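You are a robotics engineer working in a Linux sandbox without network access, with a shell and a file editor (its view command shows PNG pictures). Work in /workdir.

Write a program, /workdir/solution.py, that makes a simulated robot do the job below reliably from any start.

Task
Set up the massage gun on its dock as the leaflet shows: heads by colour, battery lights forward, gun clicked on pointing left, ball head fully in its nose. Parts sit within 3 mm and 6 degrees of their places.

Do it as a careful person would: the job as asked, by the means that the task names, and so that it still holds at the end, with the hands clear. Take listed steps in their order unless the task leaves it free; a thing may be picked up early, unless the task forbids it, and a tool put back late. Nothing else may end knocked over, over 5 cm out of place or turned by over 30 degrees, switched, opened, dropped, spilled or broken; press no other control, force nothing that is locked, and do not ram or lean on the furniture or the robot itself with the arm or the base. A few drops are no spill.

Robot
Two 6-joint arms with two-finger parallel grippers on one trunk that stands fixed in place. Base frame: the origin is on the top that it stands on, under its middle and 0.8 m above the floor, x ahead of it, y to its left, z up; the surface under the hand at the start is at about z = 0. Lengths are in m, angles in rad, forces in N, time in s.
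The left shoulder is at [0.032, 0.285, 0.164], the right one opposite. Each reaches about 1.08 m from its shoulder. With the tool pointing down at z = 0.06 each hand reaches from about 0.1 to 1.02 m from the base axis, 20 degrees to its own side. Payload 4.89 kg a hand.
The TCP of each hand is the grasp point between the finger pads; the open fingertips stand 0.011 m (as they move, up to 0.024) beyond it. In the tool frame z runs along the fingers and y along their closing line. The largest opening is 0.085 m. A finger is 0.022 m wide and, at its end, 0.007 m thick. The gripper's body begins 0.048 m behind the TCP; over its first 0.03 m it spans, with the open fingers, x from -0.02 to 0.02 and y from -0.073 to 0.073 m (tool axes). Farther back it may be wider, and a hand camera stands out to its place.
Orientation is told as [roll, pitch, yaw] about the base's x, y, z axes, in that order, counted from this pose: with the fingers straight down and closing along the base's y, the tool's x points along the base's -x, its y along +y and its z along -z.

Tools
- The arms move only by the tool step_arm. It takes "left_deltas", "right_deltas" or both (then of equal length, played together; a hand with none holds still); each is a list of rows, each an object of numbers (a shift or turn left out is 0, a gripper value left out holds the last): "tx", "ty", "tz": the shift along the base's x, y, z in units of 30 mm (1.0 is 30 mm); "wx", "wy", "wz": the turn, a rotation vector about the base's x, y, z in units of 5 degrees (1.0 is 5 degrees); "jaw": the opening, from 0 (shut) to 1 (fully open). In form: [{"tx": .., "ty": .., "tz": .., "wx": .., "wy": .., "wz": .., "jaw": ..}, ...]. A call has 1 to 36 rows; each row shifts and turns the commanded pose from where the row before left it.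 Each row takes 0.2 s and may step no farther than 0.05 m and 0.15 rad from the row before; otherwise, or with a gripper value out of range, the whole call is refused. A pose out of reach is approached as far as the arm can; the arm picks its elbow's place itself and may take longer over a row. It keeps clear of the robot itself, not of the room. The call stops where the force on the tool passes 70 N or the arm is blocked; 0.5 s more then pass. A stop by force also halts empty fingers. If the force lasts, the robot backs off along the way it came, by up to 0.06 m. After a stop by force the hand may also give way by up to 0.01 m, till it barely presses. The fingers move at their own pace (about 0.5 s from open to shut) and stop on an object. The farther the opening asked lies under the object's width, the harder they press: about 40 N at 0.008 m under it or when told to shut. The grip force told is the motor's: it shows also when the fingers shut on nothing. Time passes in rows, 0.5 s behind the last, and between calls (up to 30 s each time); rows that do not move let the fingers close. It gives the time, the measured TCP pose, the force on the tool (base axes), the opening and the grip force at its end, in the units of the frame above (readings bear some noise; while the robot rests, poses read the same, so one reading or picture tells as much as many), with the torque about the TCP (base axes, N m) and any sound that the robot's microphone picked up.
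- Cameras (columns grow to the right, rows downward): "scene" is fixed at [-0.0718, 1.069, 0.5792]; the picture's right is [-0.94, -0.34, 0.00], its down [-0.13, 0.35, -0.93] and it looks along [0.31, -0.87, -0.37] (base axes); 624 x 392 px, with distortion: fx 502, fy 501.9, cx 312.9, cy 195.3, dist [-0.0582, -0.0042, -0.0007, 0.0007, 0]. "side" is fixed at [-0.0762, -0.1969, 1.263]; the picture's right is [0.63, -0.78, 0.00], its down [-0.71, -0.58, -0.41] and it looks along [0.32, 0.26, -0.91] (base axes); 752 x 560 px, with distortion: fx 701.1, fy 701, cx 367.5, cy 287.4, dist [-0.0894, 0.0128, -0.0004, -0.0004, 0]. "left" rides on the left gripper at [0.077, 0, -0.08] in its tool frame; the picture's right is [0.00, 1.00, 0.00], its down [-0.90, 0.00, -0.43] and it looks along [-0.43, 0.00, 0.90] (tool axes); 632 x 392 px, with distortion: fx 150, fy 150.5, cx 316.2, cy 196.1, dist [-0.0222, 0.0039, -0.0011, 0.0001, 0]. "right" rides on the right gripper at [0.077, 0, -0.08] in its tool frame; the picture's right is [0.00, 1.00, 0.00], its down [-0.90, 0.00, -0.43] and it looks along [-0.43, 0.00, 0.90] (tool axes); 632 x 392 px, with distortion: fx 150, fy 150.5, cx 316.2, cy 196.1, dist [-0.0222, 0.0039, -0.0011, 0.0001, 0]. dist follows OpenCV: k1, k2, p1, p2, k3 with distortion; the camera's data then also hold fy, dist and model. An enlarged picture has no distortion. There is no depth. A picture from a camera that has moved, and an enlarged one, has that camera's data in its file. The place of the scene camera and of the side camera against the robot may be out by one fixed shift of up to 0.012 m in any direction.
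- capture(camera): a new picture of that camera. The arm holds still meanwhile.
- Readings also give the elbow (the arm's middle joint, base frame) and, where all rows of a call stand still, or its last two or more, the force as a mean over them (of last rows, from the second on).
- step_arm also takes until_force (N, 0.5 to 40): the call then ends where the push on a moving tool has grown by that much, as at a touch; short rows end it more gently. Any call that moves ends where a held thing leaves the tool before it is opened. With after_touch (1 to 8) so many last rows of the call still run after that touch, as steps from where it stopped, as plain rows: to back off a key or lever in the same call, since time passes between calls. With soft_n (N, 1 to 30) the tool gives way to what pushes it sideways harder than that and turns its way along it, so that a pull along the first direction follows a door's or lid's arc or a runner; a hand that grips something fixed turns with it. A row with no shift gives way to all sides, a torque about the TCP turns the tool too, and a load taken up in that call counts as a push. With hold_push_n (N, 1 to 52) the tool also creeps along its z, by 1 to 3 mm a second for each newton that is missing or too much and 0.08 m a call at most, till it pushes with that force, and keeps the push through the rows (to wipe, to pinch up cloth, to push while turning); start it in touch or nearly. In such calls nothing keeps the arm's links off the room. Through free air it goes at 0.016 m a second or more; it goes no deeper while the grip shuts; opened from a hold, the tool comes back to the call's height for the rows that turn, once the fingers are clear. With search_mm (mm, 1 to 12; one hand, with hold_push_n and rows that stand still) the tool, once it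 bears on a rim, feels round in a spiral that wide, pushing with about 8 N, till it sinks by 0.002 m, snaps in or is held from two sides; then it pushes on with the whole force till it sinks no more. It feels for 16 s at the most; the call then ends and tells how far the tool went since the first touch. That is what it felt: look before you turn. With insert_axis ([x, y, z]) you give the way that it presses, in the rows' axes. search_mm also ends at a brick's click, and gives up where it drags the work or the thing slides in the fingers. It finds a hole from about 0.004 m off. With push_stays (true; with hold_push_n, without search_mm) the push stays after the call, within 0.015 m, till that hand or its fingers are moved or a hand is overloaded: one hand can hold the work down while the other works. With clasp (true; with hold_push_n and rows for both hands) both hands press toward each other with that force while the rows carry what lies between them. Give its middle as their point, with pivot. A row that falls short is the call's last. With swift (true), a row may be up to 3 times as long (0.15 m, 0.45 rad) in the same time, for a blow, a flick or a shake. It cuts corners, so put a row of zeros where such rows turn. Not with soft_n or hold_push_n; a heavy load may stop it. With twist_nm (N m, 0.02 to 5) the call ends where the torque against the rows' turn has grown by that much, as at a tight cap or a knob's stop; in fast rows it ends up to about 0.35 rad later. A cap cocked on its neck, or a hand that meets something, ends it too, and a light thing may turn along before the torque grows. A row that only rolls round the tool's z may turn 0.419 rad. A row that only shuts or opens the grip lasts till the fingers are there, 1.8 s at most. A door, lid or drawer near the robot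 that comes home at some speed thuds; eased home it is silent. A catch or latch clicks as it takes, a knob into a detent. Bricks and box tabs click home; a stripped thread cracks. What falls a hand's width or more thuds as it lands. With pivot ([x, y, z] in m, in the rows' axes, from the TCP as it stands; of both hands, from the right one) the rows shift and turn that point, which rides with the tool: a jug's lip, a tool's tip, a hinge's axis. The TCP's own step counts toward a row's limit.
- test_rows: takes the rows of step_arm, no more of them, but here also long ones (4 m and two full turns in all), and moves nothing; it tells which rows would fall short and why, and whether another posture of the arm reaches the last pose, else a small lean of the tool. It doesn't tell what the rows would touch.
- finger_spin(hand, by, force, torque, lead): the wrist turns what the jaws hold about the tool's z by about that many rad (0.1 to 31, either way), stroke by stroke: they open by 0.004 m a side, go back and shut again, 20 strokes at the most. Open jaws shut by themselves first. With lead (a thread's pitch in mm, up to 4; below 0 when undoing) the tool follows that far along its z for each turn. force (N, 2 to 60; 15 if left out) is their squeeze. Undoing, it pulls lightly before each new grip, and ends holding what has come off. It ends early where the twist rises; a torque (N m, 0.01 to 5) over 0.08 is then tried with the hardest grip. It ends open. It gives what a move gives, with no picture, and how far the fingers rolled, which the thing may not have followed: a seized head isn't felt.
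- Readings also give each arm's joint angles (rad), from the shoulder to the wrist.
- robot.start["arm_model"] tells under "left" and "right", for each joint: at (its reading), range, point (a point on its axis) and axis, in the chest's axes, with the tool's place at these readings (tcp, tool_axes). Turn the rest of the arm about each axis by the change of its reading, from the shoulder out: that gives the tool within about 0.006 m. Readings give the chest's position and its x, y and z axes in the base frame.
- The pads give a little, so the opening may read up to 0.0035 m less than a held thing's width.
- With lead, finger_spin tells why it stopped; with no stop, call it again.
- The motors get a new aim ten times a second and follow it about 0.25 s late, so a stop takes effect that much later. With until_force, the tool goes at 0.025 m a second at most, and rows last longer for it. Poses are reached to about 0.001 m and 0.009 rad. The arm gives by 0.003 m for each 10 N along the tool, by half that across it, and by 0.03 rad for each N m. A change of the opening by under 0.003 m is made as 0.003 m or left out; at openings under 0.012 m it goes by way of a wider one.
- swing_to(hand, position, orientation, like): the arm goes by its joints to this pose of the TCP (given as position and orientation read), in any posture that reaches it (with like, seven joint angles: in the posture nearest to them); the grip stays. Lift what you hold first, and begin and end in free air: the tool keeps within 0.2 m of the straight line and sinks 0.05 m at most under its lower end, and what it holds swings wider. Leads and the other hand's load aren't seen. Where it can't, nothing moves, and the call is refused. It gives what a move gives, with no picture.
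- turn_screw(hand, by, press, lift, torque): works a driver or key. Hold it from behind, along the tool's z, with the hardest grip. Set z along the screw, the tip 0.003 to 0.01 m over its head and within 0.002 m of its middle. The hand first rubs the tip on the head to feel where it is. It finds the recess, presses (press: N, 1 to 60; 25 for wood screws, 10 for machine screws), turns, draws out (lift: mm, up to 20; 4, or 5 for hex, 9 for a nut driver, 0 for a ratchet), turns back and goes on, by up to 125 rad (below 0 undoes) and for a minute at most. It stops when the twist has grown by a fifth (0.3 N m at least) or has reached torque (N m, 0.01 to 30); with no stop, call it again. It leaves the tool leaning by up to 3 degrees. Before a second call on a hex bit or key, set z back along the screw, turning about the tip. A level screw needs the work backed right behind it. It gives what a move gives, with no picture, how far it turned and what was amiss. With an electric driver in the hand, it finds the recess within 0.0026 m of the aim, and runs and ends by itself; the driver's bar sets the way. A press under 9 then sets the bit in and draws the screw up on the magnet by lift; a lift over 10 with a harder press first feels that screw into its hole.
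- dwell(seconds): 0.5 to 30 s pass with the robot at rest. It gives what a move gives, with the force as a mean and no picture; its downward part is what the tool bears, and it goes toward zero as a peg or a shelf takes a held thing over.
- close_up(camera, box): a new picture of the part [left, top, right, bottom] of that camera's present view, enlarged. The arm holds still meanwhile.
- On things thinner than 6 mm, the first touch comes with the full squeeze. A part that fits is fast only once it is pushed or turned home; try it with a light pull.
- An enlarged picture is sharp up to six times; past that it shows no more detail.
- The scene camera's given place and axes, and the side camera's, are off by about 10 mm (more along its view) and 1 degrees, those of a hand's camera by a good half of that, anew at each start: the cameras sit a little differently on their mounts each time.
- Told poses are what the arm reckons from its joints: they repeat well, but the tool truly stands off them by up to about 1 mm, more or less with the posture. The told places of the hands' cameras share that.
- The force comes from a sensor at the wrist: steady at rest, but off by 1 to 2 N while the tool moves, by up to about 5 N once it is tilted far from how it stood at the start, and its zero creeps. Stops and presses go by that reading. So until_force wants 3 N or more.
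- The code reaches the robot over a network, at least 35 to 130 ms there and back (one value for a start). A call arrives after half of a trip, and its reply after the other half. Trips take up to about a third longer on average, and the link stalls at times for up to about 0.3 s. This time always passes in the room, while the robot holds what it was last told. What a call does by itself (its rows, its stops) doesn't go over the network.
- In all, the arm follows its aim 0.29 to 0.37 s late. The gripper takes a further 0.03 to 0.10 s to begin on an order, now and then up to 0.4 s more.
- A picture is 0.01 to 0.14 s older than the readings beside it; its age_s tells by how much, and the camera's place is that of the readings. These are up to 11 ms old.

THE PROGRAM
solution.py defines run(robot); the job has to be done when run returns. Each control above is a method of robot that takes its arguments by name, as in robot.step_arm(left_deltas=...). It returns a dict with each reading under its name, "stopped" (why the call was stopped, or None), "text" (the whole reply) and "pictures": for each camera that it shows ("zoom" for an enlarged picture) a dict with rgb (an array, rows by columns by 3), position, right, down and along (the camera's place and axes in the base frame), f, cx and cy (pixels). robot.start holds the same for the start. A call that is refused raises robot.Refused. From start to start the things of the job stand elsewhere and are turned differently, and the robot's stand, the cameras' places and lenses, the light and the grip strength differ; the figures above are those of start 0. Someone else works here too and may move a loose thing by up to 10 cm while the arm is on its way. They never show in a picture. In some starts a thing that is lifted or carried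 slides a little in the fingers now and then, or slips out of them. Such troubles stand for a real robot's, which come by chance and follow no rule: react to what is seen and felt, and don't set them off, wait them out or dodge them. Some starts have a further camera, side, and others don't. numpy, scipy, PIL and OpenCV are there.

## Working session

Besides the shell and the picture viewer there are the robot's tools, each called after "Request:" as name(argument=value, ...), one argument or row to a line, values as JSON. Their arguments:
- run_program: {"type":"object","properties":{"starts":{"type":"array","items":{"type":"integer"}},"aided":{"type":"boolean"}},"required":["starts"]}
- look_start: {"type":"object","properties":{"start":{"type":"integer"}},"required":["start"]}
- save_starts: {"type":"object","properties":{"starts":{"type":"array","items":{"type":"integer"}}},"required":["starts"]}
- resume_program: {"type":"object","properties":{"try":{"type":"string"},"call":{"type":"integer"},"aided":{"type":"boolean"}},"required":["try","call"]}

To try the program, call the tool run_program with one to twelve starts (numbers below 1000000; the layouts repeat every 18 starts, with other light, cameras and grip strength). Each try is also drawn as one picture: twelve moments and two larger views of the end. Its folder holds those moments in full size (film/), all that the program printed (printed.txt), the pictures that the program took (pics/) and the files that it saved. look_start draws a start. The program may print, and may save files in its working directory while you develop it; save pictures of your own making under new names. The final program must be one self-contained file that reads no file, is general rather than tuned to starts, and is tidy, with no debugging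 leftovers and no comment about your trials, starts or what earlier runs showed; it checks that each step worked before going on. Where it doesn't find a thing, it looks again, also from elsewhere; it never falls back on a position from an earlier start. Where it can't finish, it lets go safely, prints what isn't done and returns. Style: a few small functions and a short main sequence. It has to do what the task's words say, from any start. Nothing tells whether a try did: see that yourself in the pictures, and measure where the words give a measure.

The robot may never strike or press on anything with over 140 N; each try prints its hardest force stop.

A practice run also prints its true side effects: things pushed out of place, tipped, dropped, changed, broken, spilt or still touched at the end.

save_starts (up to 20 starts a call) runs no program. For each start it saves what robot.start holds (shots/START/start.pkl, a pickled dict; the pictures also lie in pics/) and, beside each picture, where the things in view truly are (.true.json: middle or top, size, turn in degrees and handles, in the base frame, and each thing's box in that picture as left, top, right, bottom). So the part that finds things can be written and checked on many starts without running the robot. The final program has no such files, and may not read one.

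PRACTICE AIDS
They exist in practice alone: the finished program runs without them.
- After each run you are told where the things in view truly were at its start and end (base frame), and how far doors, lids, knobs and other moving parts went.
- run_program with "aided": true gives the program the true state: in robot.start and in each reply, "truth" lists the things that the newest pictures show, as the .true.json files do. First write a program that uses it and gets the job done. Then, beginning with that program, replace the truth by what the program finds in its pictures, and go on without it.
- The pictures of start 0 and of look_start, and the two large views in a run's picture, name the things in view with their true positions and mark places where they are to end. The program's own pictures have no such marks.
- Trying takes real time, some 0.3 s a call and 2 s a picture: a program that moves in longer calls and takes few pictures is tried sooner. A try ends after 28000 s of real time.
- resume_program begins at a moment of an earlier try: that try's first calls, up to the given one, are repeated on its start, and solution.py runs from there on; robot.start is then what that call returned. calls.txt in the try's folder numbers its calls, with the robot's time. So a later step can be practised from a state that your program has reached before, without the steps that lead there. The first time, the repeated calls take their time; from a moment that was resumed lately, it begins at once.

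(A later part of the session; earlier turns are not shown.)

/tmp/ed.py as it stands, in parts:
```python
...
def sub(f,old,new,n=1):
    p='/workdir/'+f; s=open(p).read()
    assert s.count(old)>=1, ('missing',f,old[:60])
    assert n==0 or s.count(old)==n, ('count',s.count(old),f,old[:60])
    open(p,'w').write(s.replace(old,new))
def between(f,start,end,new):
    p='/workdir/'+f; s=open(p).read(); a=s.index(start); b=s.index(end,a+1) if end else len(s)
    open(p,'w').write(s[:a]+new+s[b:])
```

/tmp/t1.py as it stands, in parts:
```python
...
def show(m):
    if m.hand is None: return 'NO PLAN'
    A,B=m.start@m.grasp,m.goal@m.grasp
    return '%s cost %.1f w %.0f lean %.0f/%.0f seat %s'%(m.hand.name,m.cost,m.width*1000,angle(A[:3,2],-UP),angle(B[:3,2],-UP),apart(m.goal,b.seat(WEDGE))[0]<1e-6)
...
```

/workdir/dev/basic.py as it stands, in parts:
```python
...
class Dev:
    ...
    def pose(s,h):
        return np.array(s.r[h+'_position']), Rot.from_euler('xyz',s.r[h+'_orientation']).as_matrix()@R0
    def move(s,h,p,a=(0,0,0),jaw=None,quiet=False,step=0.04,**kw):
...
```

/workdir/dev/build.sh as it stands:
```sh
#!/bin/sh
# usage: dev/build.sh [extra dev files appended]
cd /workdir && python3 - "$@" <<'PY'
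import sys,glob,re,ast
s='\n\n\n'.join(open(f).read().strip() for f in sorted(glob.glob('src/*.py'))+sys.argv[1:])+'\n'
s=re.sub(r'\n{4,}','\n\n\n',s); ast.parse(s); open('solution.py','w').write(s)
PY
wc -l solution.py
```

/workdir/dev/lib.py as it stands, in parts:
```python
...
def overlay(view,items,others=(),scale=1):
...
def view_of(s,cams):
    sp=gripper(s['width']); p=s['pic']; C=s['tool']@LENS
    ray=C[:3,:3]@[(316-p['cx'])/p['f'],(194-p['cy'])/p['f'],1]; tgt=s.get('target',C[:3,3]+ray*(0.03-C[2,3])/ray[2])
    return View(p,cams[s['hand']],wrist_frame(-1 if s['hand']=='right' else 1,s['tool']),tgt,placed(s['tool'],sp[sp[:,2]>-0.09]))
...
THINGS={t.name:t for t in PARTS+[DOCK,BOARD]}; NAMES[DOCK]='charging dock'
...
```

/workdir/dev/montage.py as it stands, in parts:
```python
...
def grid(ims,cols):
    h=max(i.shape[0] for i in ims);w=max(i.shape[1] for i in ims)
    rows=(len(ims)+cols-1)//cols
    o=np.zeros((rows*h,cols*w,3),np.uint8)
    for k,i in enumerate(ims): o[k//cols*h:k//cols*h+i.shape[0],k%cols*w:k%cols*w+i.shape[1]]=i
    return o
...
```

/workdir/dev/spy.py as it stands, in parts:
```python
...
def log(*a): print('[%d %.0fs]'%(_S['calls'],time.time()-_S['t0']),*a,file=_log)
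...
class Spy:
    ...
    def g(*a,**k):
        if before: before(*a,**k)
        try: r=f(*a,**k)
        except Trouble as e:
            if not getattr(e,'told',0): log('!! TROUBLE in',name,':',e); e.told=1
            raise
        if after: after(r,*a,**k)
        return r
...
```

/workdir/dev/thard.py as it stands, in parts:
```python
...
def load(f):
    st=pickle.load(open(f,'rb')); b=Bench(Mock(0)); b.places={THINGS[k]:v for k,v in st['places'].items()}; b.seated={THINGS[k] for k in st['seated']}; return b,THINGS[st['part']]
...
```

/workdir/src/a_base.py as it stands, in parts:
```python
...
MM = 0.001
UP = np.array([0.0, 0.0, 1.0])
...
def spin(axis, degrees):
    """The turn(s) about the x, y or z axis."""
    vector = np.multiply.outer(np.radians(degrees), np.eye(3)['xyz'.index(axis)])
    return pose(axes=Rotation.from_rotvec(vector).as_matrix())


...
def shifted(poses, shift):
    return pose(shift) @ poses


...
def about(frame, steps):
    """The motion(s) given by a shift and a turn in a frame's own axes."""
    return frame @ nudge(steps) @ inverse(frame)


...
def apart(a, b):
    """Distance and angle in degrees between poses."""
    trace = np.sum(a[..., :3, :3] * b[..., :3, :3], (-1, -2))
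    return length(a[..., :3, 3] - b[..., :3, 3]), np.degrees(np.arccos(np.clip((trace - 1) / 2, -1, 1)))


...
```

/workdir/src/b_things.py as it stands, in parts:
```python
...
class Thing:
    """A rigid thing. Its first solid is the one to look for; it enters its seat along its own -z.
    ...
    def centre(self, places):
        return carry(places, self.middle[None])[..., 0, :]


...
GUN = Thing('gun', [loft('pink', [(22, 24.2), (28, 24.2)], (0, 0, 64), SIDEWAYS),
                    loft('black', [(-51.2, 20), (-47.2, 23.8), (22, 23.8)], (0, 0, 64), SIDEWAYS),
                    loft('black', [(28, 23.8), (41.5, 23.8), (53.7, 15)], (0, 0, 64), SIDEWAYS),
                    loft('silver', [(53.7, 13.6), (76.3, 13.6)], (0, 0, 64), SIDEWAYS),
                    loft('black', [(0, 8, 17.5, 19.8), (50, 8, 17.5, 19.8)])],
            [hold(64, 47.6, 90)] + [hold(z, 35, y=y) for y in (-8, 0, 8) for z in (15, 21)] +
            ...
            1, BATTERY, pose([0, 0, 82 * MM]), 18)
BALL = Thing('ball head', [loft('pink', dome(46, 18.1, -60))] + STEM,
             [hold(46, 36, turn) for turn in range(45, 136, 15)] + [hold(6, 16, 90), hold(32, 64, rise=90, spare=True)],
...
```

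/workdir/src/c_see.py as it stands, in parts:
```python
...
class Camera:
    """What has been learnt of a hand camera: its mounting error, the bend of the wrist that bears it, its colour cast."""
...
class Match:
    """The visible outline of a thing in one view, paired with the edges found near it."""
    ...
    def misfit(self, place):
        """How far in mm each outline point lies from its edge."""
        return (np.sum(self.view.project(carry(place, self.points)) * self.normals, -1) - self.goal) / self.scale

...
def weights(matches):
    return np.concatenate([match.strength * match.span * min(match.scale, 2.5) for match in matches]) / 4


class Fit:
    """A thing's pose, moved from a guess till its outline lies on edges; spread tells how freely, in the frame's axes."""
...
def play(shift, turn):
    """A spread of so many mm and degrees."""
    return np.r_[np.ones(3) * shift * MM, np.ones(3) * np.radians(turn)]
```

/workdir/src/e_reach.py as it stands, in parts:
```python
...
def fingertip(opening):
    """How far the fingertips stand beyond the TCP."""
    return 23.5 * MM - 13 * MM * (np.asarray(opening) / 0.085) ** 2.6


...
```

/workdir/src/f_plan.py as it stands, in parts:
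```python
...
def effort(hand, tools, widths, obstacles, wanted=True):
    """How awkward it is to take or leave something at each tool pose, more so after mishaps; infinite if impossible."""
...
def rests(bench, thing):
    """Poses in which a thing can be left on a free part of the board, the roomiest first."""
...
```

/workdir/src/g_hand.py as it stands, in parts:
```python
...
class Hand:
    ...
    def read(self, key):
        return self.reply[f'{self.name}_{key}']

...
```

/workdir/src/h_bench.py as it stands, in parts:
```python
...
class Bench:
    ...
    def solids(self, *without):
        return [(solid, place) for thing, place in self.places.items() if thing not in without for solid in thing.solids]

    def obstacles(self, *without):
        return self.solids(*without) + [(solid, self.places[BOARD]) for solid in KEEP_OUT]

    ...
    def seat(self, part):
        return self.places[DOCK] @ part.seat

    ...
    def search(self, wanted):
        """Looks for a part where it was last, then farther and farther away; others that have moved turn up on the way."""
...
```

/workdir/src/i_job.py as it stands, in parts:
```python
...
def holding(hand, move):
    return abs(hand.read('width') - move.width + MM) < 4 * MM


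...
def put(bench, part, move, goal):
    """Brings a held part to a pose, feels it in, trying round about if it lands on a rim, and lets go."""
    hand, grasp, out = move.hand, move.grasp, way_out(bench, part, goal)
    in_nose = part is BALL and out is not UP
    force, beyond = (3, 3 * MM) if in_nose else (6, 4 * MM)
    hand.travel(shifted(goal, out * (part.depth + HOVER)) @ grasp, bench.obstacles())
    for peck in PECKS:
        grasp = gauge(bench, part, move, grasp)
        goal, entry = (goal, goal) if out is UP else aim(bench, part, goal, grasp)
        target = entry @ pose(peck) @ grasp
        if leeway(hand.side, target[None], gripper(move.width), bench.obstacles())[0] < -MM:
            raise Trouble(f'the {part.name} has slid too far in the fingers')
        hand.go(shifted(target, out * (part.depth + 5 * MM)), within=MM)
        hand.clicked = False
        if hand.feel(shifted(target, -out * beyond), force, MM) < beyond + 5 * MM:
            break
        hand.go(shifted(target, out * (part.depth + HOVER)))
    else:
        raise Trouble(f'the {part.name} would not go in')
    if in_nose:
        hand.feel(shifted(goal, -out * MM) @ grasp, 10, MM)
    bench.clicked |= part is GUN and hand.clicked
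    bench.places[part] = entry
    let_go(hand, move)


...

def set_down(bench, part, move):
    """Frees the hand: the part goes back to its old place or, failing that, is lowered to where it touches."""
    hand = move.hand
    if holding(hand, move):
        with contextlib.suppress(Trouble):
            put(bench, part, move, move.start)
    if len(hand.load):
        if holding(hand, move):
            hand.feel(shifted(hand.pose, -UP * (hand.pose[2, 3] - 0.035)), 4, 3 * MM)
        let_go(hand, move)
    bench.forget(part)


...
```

```bash
cd /workdir && cat src/d_find.py && cat > dev/tgauge.py <<'E'
# usage: tgauge.py RUN VIEWNO : profile of the held gun's fit over pitch
exec(open('/workdir/dev/lib.py').read()); exec(open('/workdir/dev/mock.py').read())
def load_view(f):
    s=pickle.load(open(f,'rb')); s['pic']['rgb']=cv2.imdecode(s['png'],1); c=Camera(); c.__dict__.update(s['cam'])
    return s,view_of(s,{s['hand']:c})
if __name__=='__main__' and sys.argv[0].endswith('tgauge.py'):
    s,v=load_view(glob.glob('/workdir/runs/%s*/view_%s.pkl'%(sys.argv[1],sys.argv[2]))[0])
    print(s['truth']['massage gun']); T=s['tool']; print(T)
    others=[(so,p) for n,p in s['state']['places'].items() for so in THINGS[n].solids]
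    guess=shifted(spin('z',-90),T[:3,3]-UP*(0.064-(0.012-fingertip(0.0476))*0)); 
    c=np.array(s['truth']['massage gun']['centre']); ims=[]
    for pitch in (-8,-6,-4,-2,0,2,4,6,8):
        P=spin('z',-90)@spin('y',pitch); P=shifted(P,c-GUN.centre(P))
        f=Fit(GUN,P,[v],others,play((4,1,4),(0.7,0.01,0.7)),T@pose(0.012*UP))
        m=Match(GUN.solids,f.place,v,others,1); r=m.misfit(f.place); w=weights([m])
        print(pitch,'share %.3f merit %.3f cost %.1f'%(f.share,f.merit,np.sum(w*r**2/(1+(r/0.9)**2))),'centre err',((GUN.centre(f.place)-c)*1000).round(1),'foot',(f.place[:3,3]*1000).round(1))
        if pitch in (-4,0,4): ims.append(overlay(v,[(GUN.solids,f.place)],others,2)[:,330:950])
    cv2.imwrite('/tmp/g.png',grid(ims,3))
E
python3 dev/tgauge.py 035 207
```

```text
# ---------------------------------------------------------------- finding

DICE = np.random.default_rng(0)
RESTING = np.concatenate(spin('z', np.arange(0, 360, 12))[:, None] @ [pose(), *SIDEWAYS @ spin('z', [0, 90, 180, 270])])
ANYHOW = pose(axes=Rotation.random(400, random_state=0).as_matrix())
STANDING = play(3, (0.03, 0.03, 6))


def resemblance(thing, places, views, reach_mm):
    """For each pose, roughly how many mm of the thing's outline part its colours from their surroundings."""
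    total = np.zeros(len(places))
    for view, solid in itertools.product(views, thing.solids):
        scale = view.pixels_per_mm(thing.centre(places).mean(0))
        _, pixels, normals, spacing = outline(solid.rough, places, view, 14, 16)
        depth = np.minimum(reach_mm * scale, spacing[:, None, None])
        inside, outside = view.colours(pixels - normals * depth), view.colours(pixels + normals * reach_mm * scale)
        edges = border(solid.colour, inside, outside) * ramp(length(np.sqrt(inside) - np.sqrt(outside)), 0.02, 0.1)
        total += np.sum(edges * view.shows(pixels), 1) * spacing / scale
    return total


def breed(thing, places, views, spread, frame=None, reaches=(6, 4.5, 3, 2, 1.5), kept=16):
    """Improves guesses by chance changes, keeping the best of each round, and gives the very best."""
    for reach in reaches:
        places = places[np.argsort(-resemblance(thing, places, views, reach))[:kept]]
        parents = np.repeat(places, 12, 0)
        frames = pose(thing.centre(parents)) if frame is None else frame
        steps = DICE.normal(size=(len(parents), 6)) * spread * reach / reaches[0]
        places = np.concatenate([places, about(frames, steps) @ parents])
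    return places[resemblance(thing, places, views, reaches[-1]).argmax()]


def blobs(solid, views, points):
    """For each point, how much the views show there a patch of the solid's colour and thickness."""
    votes, voters = np.zeros((2, len(points)))
    for view in views:
        rgb, pixels, scale = view.raw * view.camera.gains, view.project(points), view.pixels_per_mm(view.target)
        paint = likeness(rgb, solid.colour)
        if solid.colour == 'black':
            paint *= ramp(rgb.max(-1), 0.45, 0.12)
        blur = 0.3 * min(solid.high - solid.low) / MM * scale
        paint = cv2.GaussianBlur(paint, (0, 0), blur) - cv2.GaussianBlur(paint, (0, 0), 3 * blur)
        paint = np.sqrt(cv2.dilate(paint, np.ones((int(4 * scale) | 1,) * 2)).clip(0))
        shown = view.shows(pixels)
        votes[shown] += paint[tuple(pixels[shown].round().astype(int).T[::-1])]
        voters += shown
    return votes / (voters + 0.7) * (voters > 1)


def peaks(votes, points, count=12):
    """The middles of the clusters of points with the most votes."""
    order = np.argsort(-votes)[:40000]
    for _ in range(count):
        if len(order) and votes[order[0]] > 0.4 * votes.max() > 0:
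            near = length(points[order] - points[order[0]]) < 0.035
            yield np.average(points[order[near]], 0, ramp(votes[order[near]] / votes[order[0]], 0.7, 1))
            order = order[~near]


def lit(place, views):
    """From 0 to 1, how clearly the battery's lights show where this pose puts them; a half if no view faces that side."""
    lamps = carry(place, LIGHTS)
    facing = [view for view in views if angle(-place[:3, 1], view.pose[:3, 3] - lamps[0]) < 78 and view.sees(lamps).all()]
    return max((likeness(view.colours(view.project(lamps[None])), 'green').mean() for view in facing), default=0.5)


def polish(thing, guess, views, others):
    """The best fit from a guess and from those of its turns that look much the same; plumb, if that fits as well."""
    def credit(fit):
        sunk = -min(solid.distance(carry(inverse(place) @ fit.place, thing.corners)).min() for solid, place in others)
        return fit.merit - 0.2 * ramp(sunk, 4 * MM, 20 * MM) + (lit(fit.place, views) if thing is BATTERY else 0)

    first = Fit(thing, guess, views, others, play(10, 20))
    turns = spin('z', {ROUND: [0], 5: [24, 48], 2: [90], 1: [90, 180, 270]}[thing.fold])
    if thing is GUN:
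        turns = about(pose(GUN.solids[0].middle), np.outer([-0.7, -0.3, 0.3, 0.7], np.eye(6)[3]))
    twins = [Fit(thing, first.place @ turn, views, others, play(10, 20)) for turn in turns if thing.fold != ROUND]
    fit = max([first] + twins, key=lambda fit: credit(fit) + 0.02 * (thing is GUN and fit is first))
    if angle(fit.place[:3, 2], UP) > 8:
        if thing.fold == ROUND:
            fit.place = fit.place @ spin('z', np.degrees(np.arctan2(fit.place[2, 1], fit.place[2, 0])))
        return fit
    plumb = pose(thing.centre(fit.place)) @ spin('z', heading(fit.place)) @ pose(-thing.middle)
    return max(Fit(thing, plumb, views, others, STANDING), fit, key=lambda other: other.merit - 0.07 * (other is fit))


def guesses(thing, point):
    """Sets of poses with the thing's first solid near the point, and how each may vary: resting on the board, or anyhow."""
    places = pose(point) @ np.concatenate([RESTING, ANYHOW]) @ pose(-thing.solids[0].middle)
    heights = carry(places, thing.corners)[..., 2].min(1) - BOARD_TOP
    resting = (abs(heights) < 0.025) & (np.arange(len(places)) < len(RESTING))
    return [(shifted(places, -heights[:, None] * UP)[resting], play((4, 4, 1), (0, 0, 8))),
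            (places[heights > -0.02], play(3, 10))]


def find(thing, views, points, others, hints):
    """The fit of a part that lies anyhow at one of the hinted or other points, or None."""
    fits = []
    for point in itertools.chain(hints, peaks(blobs(thing.solids[0], views, points), points)):
        near = sorted((view for view in views if view.sees(point[None])[0]), key=lambda view: length(view.target - point))
        fits += [polish(thing, breed(thing, places, near[:6], spread), near[:9], others)
                 for places, spread in guesses(thing, point) if len(places) and len(near) > 1]
        if any(fit.merit > 0.58 for fit in fits):
            break
    return max(fits, key=lambda fit: fit.merit, default=None)


def find_level(thing, views, height, xs, ys, yaws):
    """The fit of the dock or the board, which lie level at a known height."""
    grid = np.array(list(itertools.product(xs, ys, [height], [0], [0], np.radians(yaws))))
    guess = breed(thing, nudge(grid), views, play((6, 6, 0), (0, 0, 3)), reaches=(8, 6, 4, 3))
    return Fit(thing, guess, views, [], play((10, 10, 5), (0.5, 0.5, 5)))


def balance(camera, places):
    """Learns a camera's colour cast from the white top of the dock, whose place is given for each of some views."""
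    blank = MM * np.array([(x, y, 0) for x in (-45, 0, 45) for y in (-74, -17, 45, 122)])
    white = [view.colours(view.project(carry(place[None], blank)))[0, view.sees(carry(place, blank))]
             for view, place in places.items()]
    camera.gains *= 0.8 / np.median(np.vstack(white), 0)


def calibrate(camera, views, dock):
    """Learns a camera's errors and colour cast from its views of the dock. Gives the dock's pose, or None."""
    def adopt(state):
        camera.error, camera.bend = state[:6], state[6:12]
        return dock @ nudge(state[12:])

    def misfits(state):
        place = adopt(state)
        return np.concatenate([match.misfit(place) for match in matches])

    around = np.arange(-0.024, 0.025, 0.008)
    fits = {view: find_level(DOCK, [view], dock[2, 3], dock[0, 3] + around, dock[1, 3] + around, [heading(dock)])
            for view in views}
    places = {view: fit.place for view, fit in fits.items() if fit.share > 0.7 and fit.matched > 700}
    if len(places) < 4:
        return None
    balance(camera, places)
    state, spread = np.zeros(18), np.r_[play(10, 1), play(0.01, (0.2, 0.2, 0.001)), play((30, 30, 0.05), (0.01, 0.01, 10))]
    for reach, softness in ((2, 20), (2, 2), (1, 0.8), (1, 0.5)):
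        matches = [Match(DOCK.solids, place, view, [], reach) for view, place in places.items()]
        state = settle(misfits, weights(matches), state, spread, softness)
        found = adopt(state)
        places = dict.fromkeys(places, found)
    if sum(match.matched(found) > 0.65 * match.span.sum() for match in matches) >= 4:
        return found
    adopt(np.zeros(18))
    return None
{'name': 'massage gun', 'centre': [0.264, 0.152, 0.17], 'size': [0.128, 0.048, 0.088], 'yaw': -90.0, 'tilt': 4, 'foot_top_z': [0.124, 0.216]}
[[ 0.0002  1.     -0.003   0.2651]
 [ 1.     -0.0002  0.      0.1388]
 [ 0.     -0.003  -1.      0.1977]
 [ 0.      0.      0.      1.    ]]
-8 share 0.216 merit 0.188 cost 27.2 centre err [ 0.1 -0.   0.2] foot [264.  133.4 128.3]
-6 share 0.423 merit 0.368 cost 33.4 centre err [ 0.2 -2.1  0.6] foot [264.  132.8 128.1]
-4 share 0.585 merit 0.510 cost 42.1 centre err [ 0.5 -1.4  1.9] foot [264.2 135.1 128.8]
-2 share 0.623 merit 0.547 cost 32.9 centre err [ 0.8 -0.3  0.9] foot [264.7 137.6 127.3]
0 share 0.798 merit 0.700 cost 33.8 centre err [ 1.2  0.7 -0.3] foot [265.2 140.1 125.6]
2 share 0.605 merit 0.531 cost 47.4 centre err [ 1.2  1.7 -0.7] foot [265.1 142.7 124.8]
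4 share 0.417 merit 0.366 cost 30.3 centre err [0.8 2.1 2.9] foot [264.9 144.7 128. ]
6 share 0.251 merit 0.220 cost 24.0 centre err [0.3 1.6 1.3] foot [264.3 145.8 126.2]
8 share 0.227 merit 0.198 cost 21.3 centre err [-0.3  1.7  1.7] foot [263.7 147.4 126.3]
```

View /tmp/g.png

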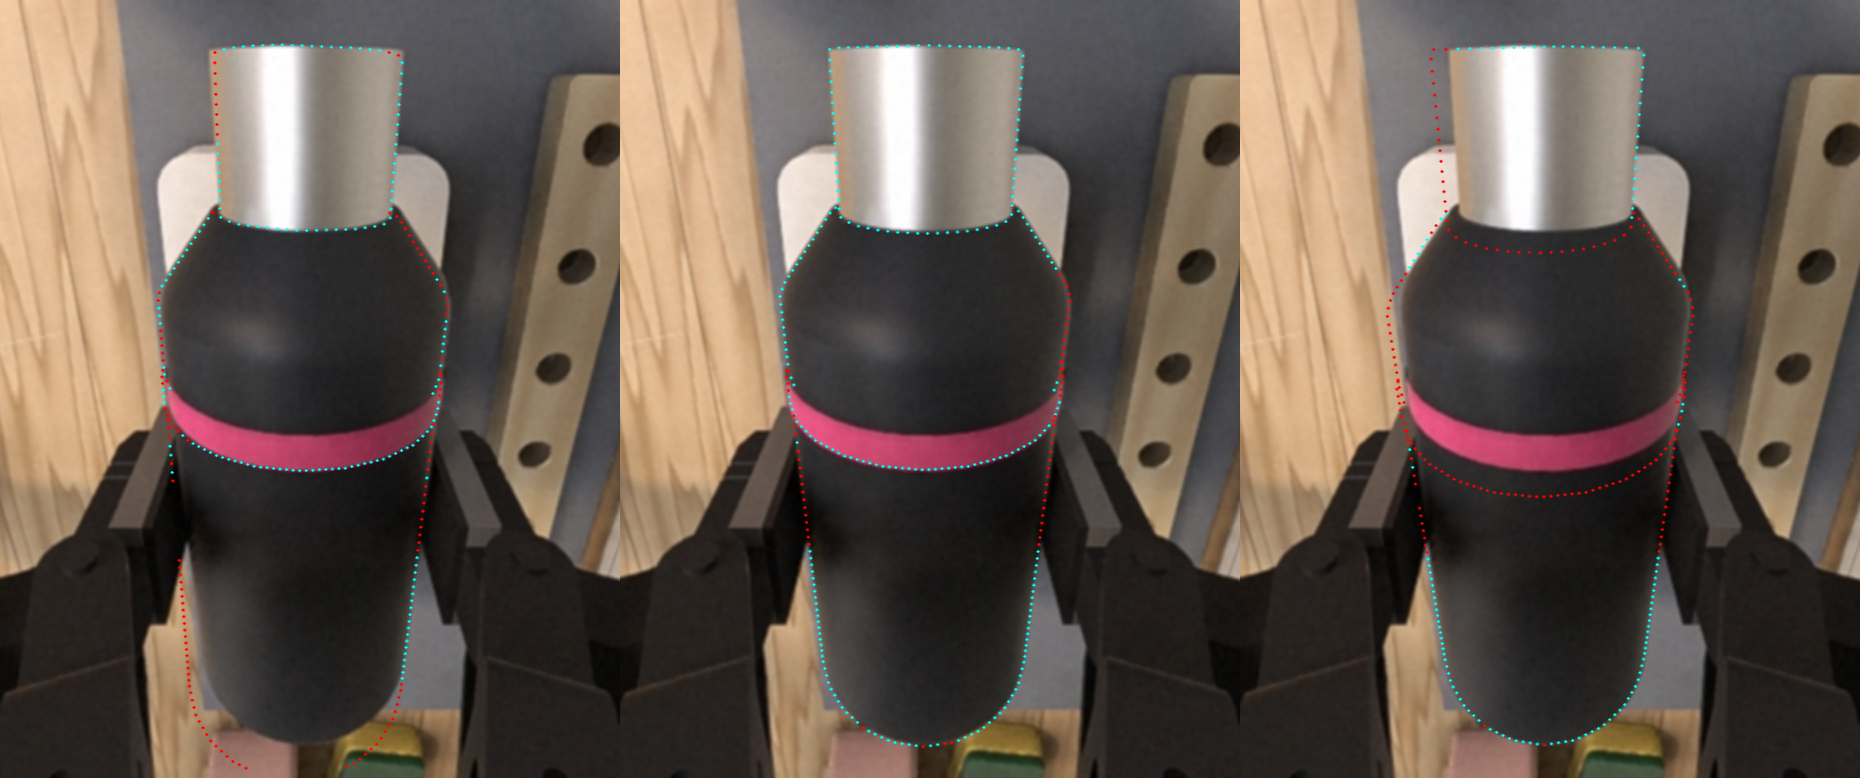

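```bash
cd /workdir && cat > dev/gunlog.py <<'E'
import glob,re,sys
for f in sorted(glob.glob('/workdir/runs/*/log.txt')):
    if len(sys.argv)>1 and f.split('/')[3][:3]<sys.argv[1]: continue
    L=open(f).read().split('\n')
    for i,l in enumerate(L):
        if '== MOVE gun' in l:
            blk=[]
            for m in L[i+1:]:
                if '==' in m: break
                blk.append(m)
            g=[re.search(r'err (\[.*?\]) tilt ([\d.]+)/(\d+)',m) for m in blk if ' gauge ' in m]
            c=[re.search(r'err (\[.*?\])',m) for m in blk if 'confirm gun' in m][:1]
            fs=[re.search(r'short ([\d.]+)',m).group(1) for m in blk if 'feel short' in m]
            if g: print(f.split('/')[3][:3],f.split('/')[3][9:],re.search(r'gun (\w).*?(w \d+ lean \d+/\d+)',l).groups(),'z',re.search(r'from \[.*?, .*?, (.*?)\] to \[.*?, .*?, (.*?)\]',l).groups(),'pre',c and c[0] and c[0].group(1),'held',g[0] and g[0].groups(),fs[1:])
E
python3 dev/gunlog.py | tr -d "'" | cut -c1-190 | awk 'NR<=140'
```

```text
017 4 (r, w 48 lean 0/0) z (0.053, 0.141) pre [-0.5, 0.5, 0.1] held ([-1.0, 0.2, 0.6], 0.7, 0) [6.6]
020 200 (r, w 35 lean 4/0) z (0.032, 0.033) pre [-0.5, -1.2, -0.3] held ([0.4, -1.1, -0.1], 90.5, 91) [4.3]
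020 200 (r, w 35 lean 26/60) z (0.03, 0.14) pre [-0.4, -1.7, -1.7] held ([-0.8, -0.4, -0.6], 0.2, 1) [5.7]
020 203 (r, w 35 lean 4/0) z (0.032, 0.033) pre [-1.2, -1.7, 0.3] held ([0.4, -1.8, -1.0], 92.7, 94) [4.0]
020 203 (r, w 35 lean 25/60) z (0.031, 0.14) pre [0.0, -1.5, -1.3] held ([1.0, 0.2, -0.5], 0.6, 4) [7.9]
020 206 (r, w 35 lean 26/60) z (0.032, 0.14) pre [1.3, -0.5, -0.5] held ([-0.3, 0.3, 0.0], 1.8, 1) [5.7]
020 207 (l, w 48 lean 3/0) z (0.031, 0.033) pre [0.0, -0.7, -0.7] held ([0.5, -0.2, 0.3], 89.6, 90) [4.6]
020 207 (l, w 35 lean 25/60) z (0.031, 0.141) pre [-0.7, -0.5, -0.8] held ([-1.9, 0.4, 0.2], 1.3, 1) [5.7]
020 209 (r, w 35 lean 26/60) z (0.032, 0.141) pre [0.6, 0.5, -0.4] held ([-0.2, 0.7, 0.1], 1.9, 1) [6.2]
020 210 (r, w 25 lean 15/15) z (0.032, 0.033) pre [1.6, -0.3, -0.9] held ([1.5, 0.5, 0.4], 90.5, 91) [4.4]
020 210 (r, w 35 lean 26/60) z (0.031, 0.141) pre [1.2, 0.7, -0.8] held ([0.5, 1.1, -0.2], 0.7, 1) [19.6, 6.2]
020 214 (r, w 35 lean 4/0) z (0.032, 0.033) pre [-0.9, -0.6, -0.4] held ([-0.4, 0.1, -1.0], 91.1, 91) [2.6]
020 214 (r, w 35 lean 25/60) z (0.032, 0.14) pre [-0.7, -0.1, -0.7] held ([0.3, 0.5, 0.1], 0.1, 2) [6.7]
020 215 (r, w 35 lean 26/60) z (0.031, 0.141) pre [0.9, -2.5, -0.7] held ([-0.4, 0.5, -0.6], 0.7, 1) [5.7]
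021 216 (r, w 48 lean 0/0) z (0.053, 0.141) pre [-1.5, -0.5, -0.1] held ([-0.6, 0.5, -0.0], 0.5, 0) [6.2]
021 217 (r, w 48 lean 0/0) z (0.053, 0.141) pre [1.0, -0.4, 0.2] held ([1.4, -1.4, 0.8], 0.5, 1) [5.8]
021 219 (r, w 48 lean 0/0) z (0.053, 0.14) pre [0.6, -0.4, -0.4] held ([0.0, 0.2, -0.1], 0.5, 1) [6.0]
021 223 (r, w 48 lean 0/0) z (0.053, 0.141) pre [-0.9, -0.7, 0.0] held ([-0.2, 0.0, 0.5], 0.5, 1) [6.2]
021 226 (l, w 48 lean 0/0) z (0.053, 0.141) pre [-1.2, -0.6, -0.2] held ([-0.9, -0.2, 0.5], 0.6, 0) [5.2]
021 229 (r, w 35 lean 25/60) z (0.032, 0.141) pre [-0.1, 0.9, -0.7] held ([0.1, 1.0, 0.3], 0.5, 1) [5.5]
021 230 (r, w 48 lean 0/0) z (0.053, 0.141) pre [-0.6, 1.6, -0.1] held ([-0.1, 2.5, 0.0], 0.3, 1) [6.2]
021 231 (r, w 48 lean 0/0) z (0.052, 0.141) pre [0.5, -0.9, -0.5] held ([-0.2, -0.7, -0.1], 1.2, 0) [5.3]
022 222 (r, w 48 lean 0/0) z (0.052, 0.141) pre [1.2, 0.9, -0.4] held ([1.0, 1.3, -0.5], 0.5, 0) [5.8]
022 239 (r, w 35 lean 4/0) z (0.032, 0.033) pre [-1.3, -0.7, -0.5] held ([-0.8, -0.6, -0.1], 90.4, 91) [3.8]
022 239 (r, w 35 lean 26/60) z (0.031, 0.141) pre [-0.5, 0.0, -1.0] held ([-0.7, 1.2, 0.0], 0.7, 1) [5.4]
022 240 (r, w 48 lean 0/0) z (0.052, 0.141) pre [1.2, 0.5, -0.3] held ([0.9, 1.3, 0.8], 0.4, 0) [6.3]
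022 246 (r, w 48 lean 15/15) z (0.031, 0.033) pre [2.5, -1.0, -1.2] held ([2.4, -0.2, -0.1], 90.3, 92) [4.7]
022 246 (r, w 35 lean 25/60) z (0.031, 0.14) pre [1.8, 0.4, -1.3] held ([0.0, -0.1, -0.2], 0.3, 2) [6.7]
022 250 (r, w 35 lean 3/0) z (0.032, 0.033) pre [-2.6, 0.7, 0.0] held ([-0.2, -0.5, 0.6], 90.9, 90) [3.4]
022 250 (l, w 35 lean 25/60) z (0.032, 0.141) pre [0.3, -1.4, -0.4] held ([-0.0, 0.2, 0.3], 0.8, 1) [6.0]
024 306 (r, w 48 lean 0/0) z (0.053, 0.141) pre [0.2, 1.1, -0.1] held ([1.8, 0.9, -0.1], 0.6, 1) [5.4]
024 315 (r, w 48 lean 4/0) z (0.032, 0.033) pre [-0.5, -0.9, -0.2] held ([-0.8, -0.1, 0.3], 91.0, 91) [4.3]
024 315 (r, w 35 lean 26/60) z (0.032, 0.141) pre [-0.6, -0.1, -0.3] held ([-2.1, -0.4, 0.3], 1.7, 1) [6.5]
024 326 (r, w 35 lean 4/0) z (0.032, 0.033) pre [-1.8, -0.4, -0.5] held ([-1.2, -1.5, 0.0], 89.6, 90) [3.8]
024 326 (r, w 35 lean 27/60) z (0.031, 0.141) pre [-0.6, -1.2, -0.8] held ([-1.7, 0.7, 0.4], 1.2, 1) [5.9]
024 335 (r, w 35 lean 26/60) z (0.031, 0.141) pre [-1.0, 0.6, -0.7] held ([-2.0, 0.1, 1.0], 1.4, 1) [5.9]
024 341 (r, w 35 lean 26/60) z (0.032, 0.141) pre [-0.2, -0.5, -0.6] held ([-2.0, 0.5, -0.2], 2.7, 5) [19.5, 5.8]
027 375 (r, w 48 lean 0/0) z (0.053, 0.141) pre [-0.5, 1.6, 0.3] held ([0.0, 1.7, 0.6], 0.5, 1) [5.9]
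027 393 (r, w 48 lean 0/0) z (0.053, 0.141) pre [-0.3, -1.4, 0.2] held ([-0.0, -1.2, 0.2], 0.2, 1) [5.7]
027 411 (r, w 48 lean 0/0) z (0.053, 0.141) pre [-1.1, 1.7, 0.2] held ([0.0, 2.2, 0.2], 0.1, 2) [6.6]
027 429 (r, w 48 lean 0/0) z (0.053, 0.141) pre [0.3, 0.5, 0.1] held ([1.1, 1.1, 0.3], 0.5, 0) [5.2]
029 435 (r, w 48 lean 0/0) z (0.053, 0.141) pre [1.0, -0.1, -0.1] held ([1.7, -0.2, -0.3], 0.3, 0) [5.6]
029 441 (l, w 48 lean 4/0) z (0.032, 0.033) pre [-0.8, -1.2, -0.3] held ([-0.8, -1.2, -0.3], 89.9, 90) [4.7]
029 441 (r, w 35 lean 26/60) z (0.031, 0.141) pre [-1.1, -1.5, -1.0] held ([-0.9, -0.5, -0.9], 1.4, 0) [5.8]
031 432 (l, w 48 lean 0/0) z (0.053, 0.053) pre [-2.0, 0.9, -0.1] held ([-0.7, 1.5, 0.4], 0.1, 1) [4.2]
031 435 (r, w 35 lean 53/60) z (0.033, 0.033) pre [-0.8, 0.2, 2.3] held ([2.7, -0.9, 0.8], 88.5, 80) [7.8]
031 435 (l, w 35 lean 26/60) z (0.032, 0.142) pre [0.7, 0.2, -0.4] held ([-0.5, 0.0, 0.1], 1.0, 0) [17.9, 6.5]
031 438 (r, w 48 lean 0/0) z (0.053, 0.141) pre [-1.4, -0.6, -0.1] held ([0.2, 0.2, 0.1], 0.2, 1) [5.7]
032 432 (r, w 48 lean 0/0) z (0.053, 0.141) pre [0.1, 1.4, -0.3] held ([0.2, 2.1, -0.1], 0.4, 1) [5.3]
033 434 (r, w 35 lean 25/60) z (0.035, 0.141) pre [0.8, -1.1, -0.9] held ([0.7, -0.3, -0.1], 0.3, 0) [5.6]
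033 440 (r, w 35 lean 26/60) z (0.031, 0.141) pre [1.8, -1.5, -0.6] held ([1.4, 0.4, -0.7], 0.8, 0) [5.5]
033 441 (l, w 48 lean 4/0) z (0.032, 0.033) pre [-0.6, -1.3, -0.4] held ([-1.0, -1.1, 0.7], 90.2, 91) [4.8]
033 441 (r, w 35 lean 26/60) z (0.031, 0.141) pre [-0.8, -2.1, -1.0] held ([3.1, -0.4, 0.5], 0.6, 5) [9.4, 8.5]
033 444 (r, w 27 lean 15/15) z (0.032, 0.033) pre [-0.2, 0.7, -0.5] held ([0.1, 0.3, 0.1], 90.6, 90) [3.2]
033 444 (r, w 35 lean 27/60) z (0.031, 0.141) pre [0.7, 0.8, -0.8] held ([-0.5, 0.4, 1.0], 0.2, 0) [6.3]
033 445 (r, w 35 lean 26/60) z (0.031, 0.141) pre [0.4, 1.4, -0.7] held ([0.7, 0.6, -0.1], 0.2, 0) [5.7]
033 447 (r, w 48 lean 4/15) z (0.029, 0.033) pre [0.1, 1.0, -1.4] held ([0.2, 0.2, -0.7], 91.5, 93) [3.8]
033 447 (l, w 35 lean 26/60) z (0.031, 0.141) pre [0.3, 0.1, -0.5] held ([-1.1, 0.1, 0.1], 1.8, 1) [6.0]
033 448 (r, w 35 lean 3/0) z (0.031, 0.033) pre [-1.7, -1.7, -1.3] held ([-0.1, 0.0, 0.1], 89.6, 90) [3.6]
033 448 (r, w 35 lean 4/0) z (0.031, 0.033) pre [-0.7, 0.5, -1.0] held ([0.1, -0.3, -1.6], 90.1, 90) [2.7]
033 448 (l, w 35 lean 26/60) z (0.031, 0.141) pre [1.2, -0.9, -0.3] held ([0.7, 0.1, 0.2], 0.5, 0) [5.4]
033 449 (r, w 35 lean 26/60) z (0.032, 0.141) pre [1.7, -1.1, -0.5] held ([-1.2, 2.0, 0.6], 5.6, 1) [24.3, 23.6, 5.5]
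035 469 (r, w 48 lean 0/0) z (0.053, 0.141) pre [-0.9, 1.2, 0.1] held ([1.2, 0.9, -0.2], 0.5, 4) [21.9, 21.0, 23.2, 23.1, 7.7]
```

```bash
cd /workdir && cat > dev/pecks.py <<'E'
import glob,re,sys,collections
C=collections.defaultdict(collections.Counter); odd=[]
for f in sorted(glob.glob('/workdir/runs/*/log.txt')):
    if len(sys.argv)>1 and f.split('/')[3][:3]<sys.argv[1]: continue
    L=open(f).read().split('\n')
    for i,l in enumerate(L):
        if '== MOVE' in l:
            blk=[]
            for m in L[i+1:]:
                if '==' in m: break
                blk.append(m)
            n=sum(' gauge ' in m for m in blk); name=l.split('MOVE ')[1].split()[0]
            if n: C[name][n]+=1
            if n>2: odd.append((f.split('/')[3],l[:110],[re.sub(r'.*tip shift','',m) for m in blk if ' gauge ' in m][:1],[re.search(r'short ([\d.]+)',m).group(1) for m in blk if 'feel short' in m][1:],[m[-50:] for m in blk if 'TROUBLE' in m]))
for k,v in C.items(): print(k,sorted(v.items()))
for o in odd: print(*o)
E
python3 dev/pecks.py 020 | cut -c1-420
```

```text
fork [(1, 43), (2, 5)]
bullet [(1, 42), (2, 3), (6, 2)]
flat [(1, 43), (2, 2)]
spiked [(1, 48)]
cushion [(1, 49), (2, 2), (5, 1), (6, 1)]
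wedge [(1, 44), (2, 3)]
battery [(1, 44), (2, 1), (6, 1)]
gun [(1, 56), (2, 4), (3, 1), (5, 1)]
ball [(1, 39), (2, 7)]
021_start216 [67 360s] == MOVE bullet head right cost 1.2 w 25 lean 0/0 from [0.394, 0.187, 0.046] to [0.293, 0.004, 0.059] [' [1.5, -0.1, -1.3] rot [-0.1, 0.3, -0.0] err [-1.4, -2.0, 1.3] tilt 0.3/0'] ['20.7', '21.6', '23.0', '23.1', '24.4', '6.3'] []
021_start230 [74 392s] == MOVE bullet head right cost 1.9 w 25 lean 0/0 from [0.433, 0.173, 0.043] to [0.294, 0.006, 0.059] [' [1.4, 0.6, -1.2] rot [0.8, 0.6, 0.0] err [-0.8, 0.5, 1.2] tilt 1.2/2'] ['20.3', '21.0', '22.0', '22.6', '23.3', '6.4'] []
031_start435 [186 581s] == MOVE cushion head right cost 7.2 w 34 lean 29/45 from [0.396, -0.188, 0.045] to [0.237, -0.145,  [' [0.9, 0.2, 1.1] rot [0.2, 0.7, -0.2] err [1.6, -1.7, 0.5] tilt 0.9/1'] ['20.0', '19.9', '20.1', '19.9', '3.3'] []
031_start442 [225 679s] == MOVE battery left cost 1.4 w 36 lean 0/0 from [0.315, 0.244, 0.059] to [0.265, 0.139, 0.066] cam [' [-1.4, -0.2, -0.9] rot [0.6, -1.3, -0.1] err [-0.2, -0.1, 0.1] tilt 1.6/1 dyaw 0.5'] ['29.2', '29.1', '30.2', '29.7', '30.5', '4.3'] []
033_start434 [201 745s] == MOVE cushion head left cost 9.0 w 34 lean 20/60 from [0.244, -0.118, 0.057] to [0.237, -0.096, 0 [' [1.2, 1.0, -0.1] rot [-0.1, 1.1, 0.0] err [1.1, -0.1, 0.6] tilt 1.2/1'] ['19.4', '20.4', '20.8', '20.1', '21.7', '3.8'] []
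033_start449 [346 1140s] == MOVE gun right cost 11.5 w 35 lean 26/60 from [0.247, -0.322, 0.032] to [0.266, 0.051, 0.141] c [' [-0.8, 0.6, 6.8] rot [0.5, 5.5, 0.2] err [-1.2, 2.0, 0.6] tilt 5.6/1 dyaw 0.3'] ['24.3', '23.6', '5.5'] []
035_start469 [197 530s] == MOVE gun right cost 1.1 w 48 lean 0/0 from [0.277, -0.182, 0.053] to [0.265, 0.151, 0.141] cam [ [' [1.9, 0.2, 1.4] rot [-0.0, 0.5, 0.1] err [1.2, 0.9, -0.2] tilt 0.5/4 dyaw -0.1'] ['21.9', '21.0', '23.2', '23.1', '7.7'] []
```

```bash
cd /workdir && python3 - <<'E'
exec(open('dev/ed.py').read())
between('src/i_job.py','PECKS = ','HOVER = ','''RINGS = [(0, (0, 0)), (1.6, (0, 180, 90, 270)), (2.8, (45, 225, 315, 135)), (3.6, (0, 180, 90, 270))]
PECKS = pose([radius * MM * spin('z', turn)[:3, 0] for radius, turns in RINGS for turn in turns])
# The gun can roll about its round barrel in the fingers, which the hand's camera does not show.
GUN_PECKS = np.insert(PECKS, [2, 2, 6, 6], [about(BARREL, [0, 0, 0, roll, 0, 0]) for roll in (0.06, -0.06, 0.12, -0.12)], 0)
''')
sub('src/i_job.py','    for peck in PECKS:\n','    for peck in GUN_PECKS if part is GUN else PECKS:\n')
sub('src/i_job.py','entry @ pose(peck) @ grasp','entry @ peck @ grasp')
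between('src/i_job.py','def set_down','    if len(hand.load):\n        if holding','''def set_down(bench, part, move):
    """Frees the hand: the part goes back to its old place, or to a rest, or is lowered to where it touches."""
    hand, places = move.hand, rests(bench, part)
    places = places[effort(hand, places @ move.grasp, move.width, bench.obstacles()) < np.inf]
    for goal in [move.start, *places[:1]]:
        if len(hand.load) and holding(hand, move):
            with contextlib.suppress(Trouble):
                put(bench, part, move, goal)
''')
sub('src/b_things.py',"BALL = Thing(","BARREL = pose(GUN.solids[0].middle)\nBALL = Thing(")
sub('src/d_find.py',"about(pose(GUN.solids[0].middle), np.outer","about(BARREL, np.outer")
E
cat > dev/bias.py <<'E'
# practice only: the gauge is given errors that it does not know of
_gauge0=gauge; _B=dict(rng=None,move=None,n=collections.Counter())
def gauge(bench,part,move,grasp):
    if _B['rng'] is None: _B['rng']=np.random.default_rng(int(abs(bench.hands[0].robot.start['left_position'][0])*1e5))
    if _B['move'] is not move:
        _B['move']=move; r=_B['rng']; home=apart(move.goal,bench.seat(part))[0]<0.01; _B['n'][part]+=home; _B['off']=pose()
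        if home and _B['n'][part]==1:
            if part is GUN: a=r.choice([-1,1])*r.choice([4,6,8,14]); _B['off']=about(BARREL,[0,0,0,np.radians(a),0,0]); log('  BIAS roll',a)
            elif r.random()<0.5: a=r.uniform(0,360); d=r.uniform(2.5,4.5); _B['off']=pose(d*MM*spin('z',a)[:3,0]); log('  BIAS shift %.1f at %.0f'%(d,a))
        _B['last']=None
    if _B['last'] is not None and grasp is _B['last'][0]: grasp=_B['last'][1]
    g=_gauge0(bench,part,move,grasp); out=_B['off']@g; _B['last']=(out,g)
    return out
E
dev/build.sh && python3 -c "
exec(open('/workdir/dev/lib.py').read())
print((PECKS[:,:2,3]*1000).round(1).tolist()); print((GUN_PECKS[:,:3,3]*1000).round(1).tolist())" && dev/build.sh dev/spy.py
```

```text
1401 solution.py
[[0.0, 0.0], [0.0, 0.0], [1.6, 0.0], [-1.6, 0.0], [0.0, 1.6], [-0.0, -1.6], [2.0, 2.0], [-2.0, -2.0], [2.0, -2.0], [-2.0, 2.0], [3.6, 0.0], [-3.6, 0.0], [0.0, 3.6], [-0.0, -3.6]]
[[0.0, 0.0, 0.0], [0.0, 0.0, 0.0], [0.0, 3.8, 0.1], [0.0, -3.8, 0.1], [1.6, 0.0, 0.0], [-1.6, 0.0, 0.0], [0.0, 1.6, 0.0], [-0.0, -1.6, 0.0], [0.0, 7.7, 0.5], [0.0, -7.7, 0.5], [2.0, 2.0, 0.0], [-2.0, -2.0, 0.0], [2.0, -2.0, 0.0], [-2.0, 2.0, 0.0], [3.6, 0.0, 0.0], [-3.6, 0.0, 0.0], [0.0, 3.6, 0.0], [-0.0, -3.6, 0.0]]
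1481 solution.py
```

Request:
run_program(
  starts=[469],
  aided=true,
)

```text
start 469: the program ran to its end; ended at 598 s after 256 calls; force stops 0; side effects: none; picture: runs/036_start469/film.png
truly, at the start (base frame, m): flat massage head middle [0.395, 0.022, 0.037], turned -90.0 degrees; bullet massage head middle [0.432, 0.209, 0.043], turned -46.0 degrees; fork massage head middle [0.427, -0.118, 0.043], turned 75.0 degrees; wedge massage head middle [0.43, 0.134, 0.042], turned 117.0 degrees; cushion massage head middle [0.395, -0.033, 0.041], turned -90.0 degrees; spiked massage head middle [0.395, 0.077, 0.041], turned -90.0 degrees; battery pack middle [0.362, 0.258, 0.059], turned 59.0 degrees; ball massage head middle [0.25, 0.281, 0.029], turned -90.0 degrees; massage gun middle [0.278, -0.182, 0.053], turned 0.0 degrees; mat spray trigger middle [0.41, -0.319, 0.18], turned to -0.0 degrees (shut 0.0, open 20.0); foam roller middle [0.58, -0.36, 0.165], turned 0.0 degrees; mat spray middle [0.44, -0.315, 0.112], turned 8.0 degrees; massage gun leaflet middle [0.568, 0.05, 0.133], turned -90.0 degrees; yoga block middle [0.572, 0.488, 0.038], turned 84.0 degrees; sponge middle [0.325, -0.325, 0.016]; add key middle [0.231, -0.305, 0.059], slid to -0.0 (shut 0.0, open 0.002)
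truly, at the end (base frame, m): flat massage head middle [0.294, 0.062, 0.049], turned -89.0 degrees; bullet massage head middle [0.294, 0.005, 0.059], turned 0.0 degrees; fork massage head middle [0.294, -0.052, 0.059], turned 90.0 degrees; wedge massage head middle [0.236, 0.062, 0.058], turned 90.0 degrees; cushion massage head middle [0.236, 0.005, 0.053], turned -90.0 degrees; spiked massage head middle [0.236, -0.052, 0.053], turned -90.0 degrees; battery pack middle [0.265, 0.138, 0.065], turned -90.0 degrees; ball massage head middle [0.265, 0.229, 0.159], turned 125.0 degrees; massage gun middle [0.265, 0.15, 0.141], turned -90.0 degrees; foam roller middle [0.58, -0.36, 0.165], turned 0.0 degrees; massage ball middle [0.532, -0.572, 0.038], turned 0.0 degrees; mat spray trigger middle [0.41, -0.319, 0.18], turned to -0.0 degrees (shut 0.0, open 20.0); folded tops board middle [0.446, 0.56, 0.795], turned -90.0 degrees; massage ball middle [0.532, -0.508, 0.038], turned 0.0 degrees; massage ball middle [0.587, -0.54, 0.038], turned 0.0 degrees; folded black t-shirt middle [0.449, 0.564, 0.809], turned -1.0 degrees
truly, parts that move: mat spray trigger turns from 0 (shut) to 20 (open) degrees: -0 at the start, -0 to -0 on the way, -0 at the end; add key slides from 0 (shut) to 2 (open) mm: -0 at the start, -0 to -0 on the way, -0 at the end; start key slides from 0 (shut) to 2 (open) mm: -0 at the start, -0 to -0 on the way, -0 at the end; middle bench drawer slides from 0 (shut) to 360 (open) mm: 0 at the start, 0 to 0 on the way, 0 at the end; clear key slides from 0 (shut) to 2 (open) mm: -0 at the start, -0 to -0 on the way, -0 at the end
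The massage gun is set up.
```

```bash
cd /workdir && cp dev/final_v5.py dev/final_v5_run034.py && python3 dev/gunlog.py 035 | tr -d "'"
dev/build.sh dev/spy.py dev/bias.py
```

```text
035 469 (r, w 48 lean 0/0) z (0.053, 0.141) pre [-0.9, 1.2, 0.1] held ([1.2, 0.9, -0.2], 0.5, 4) [21.9, 21.0, 23.2, 23.1, 7.7]
036 469 (r, w 48 lean 0/0) z (0.053, 0.141) pre [-1.0, 1.4, 0.2] held ([1.2, 0.5, 0.7], 0.6, 2) [6.4]
1496 solution.py
```

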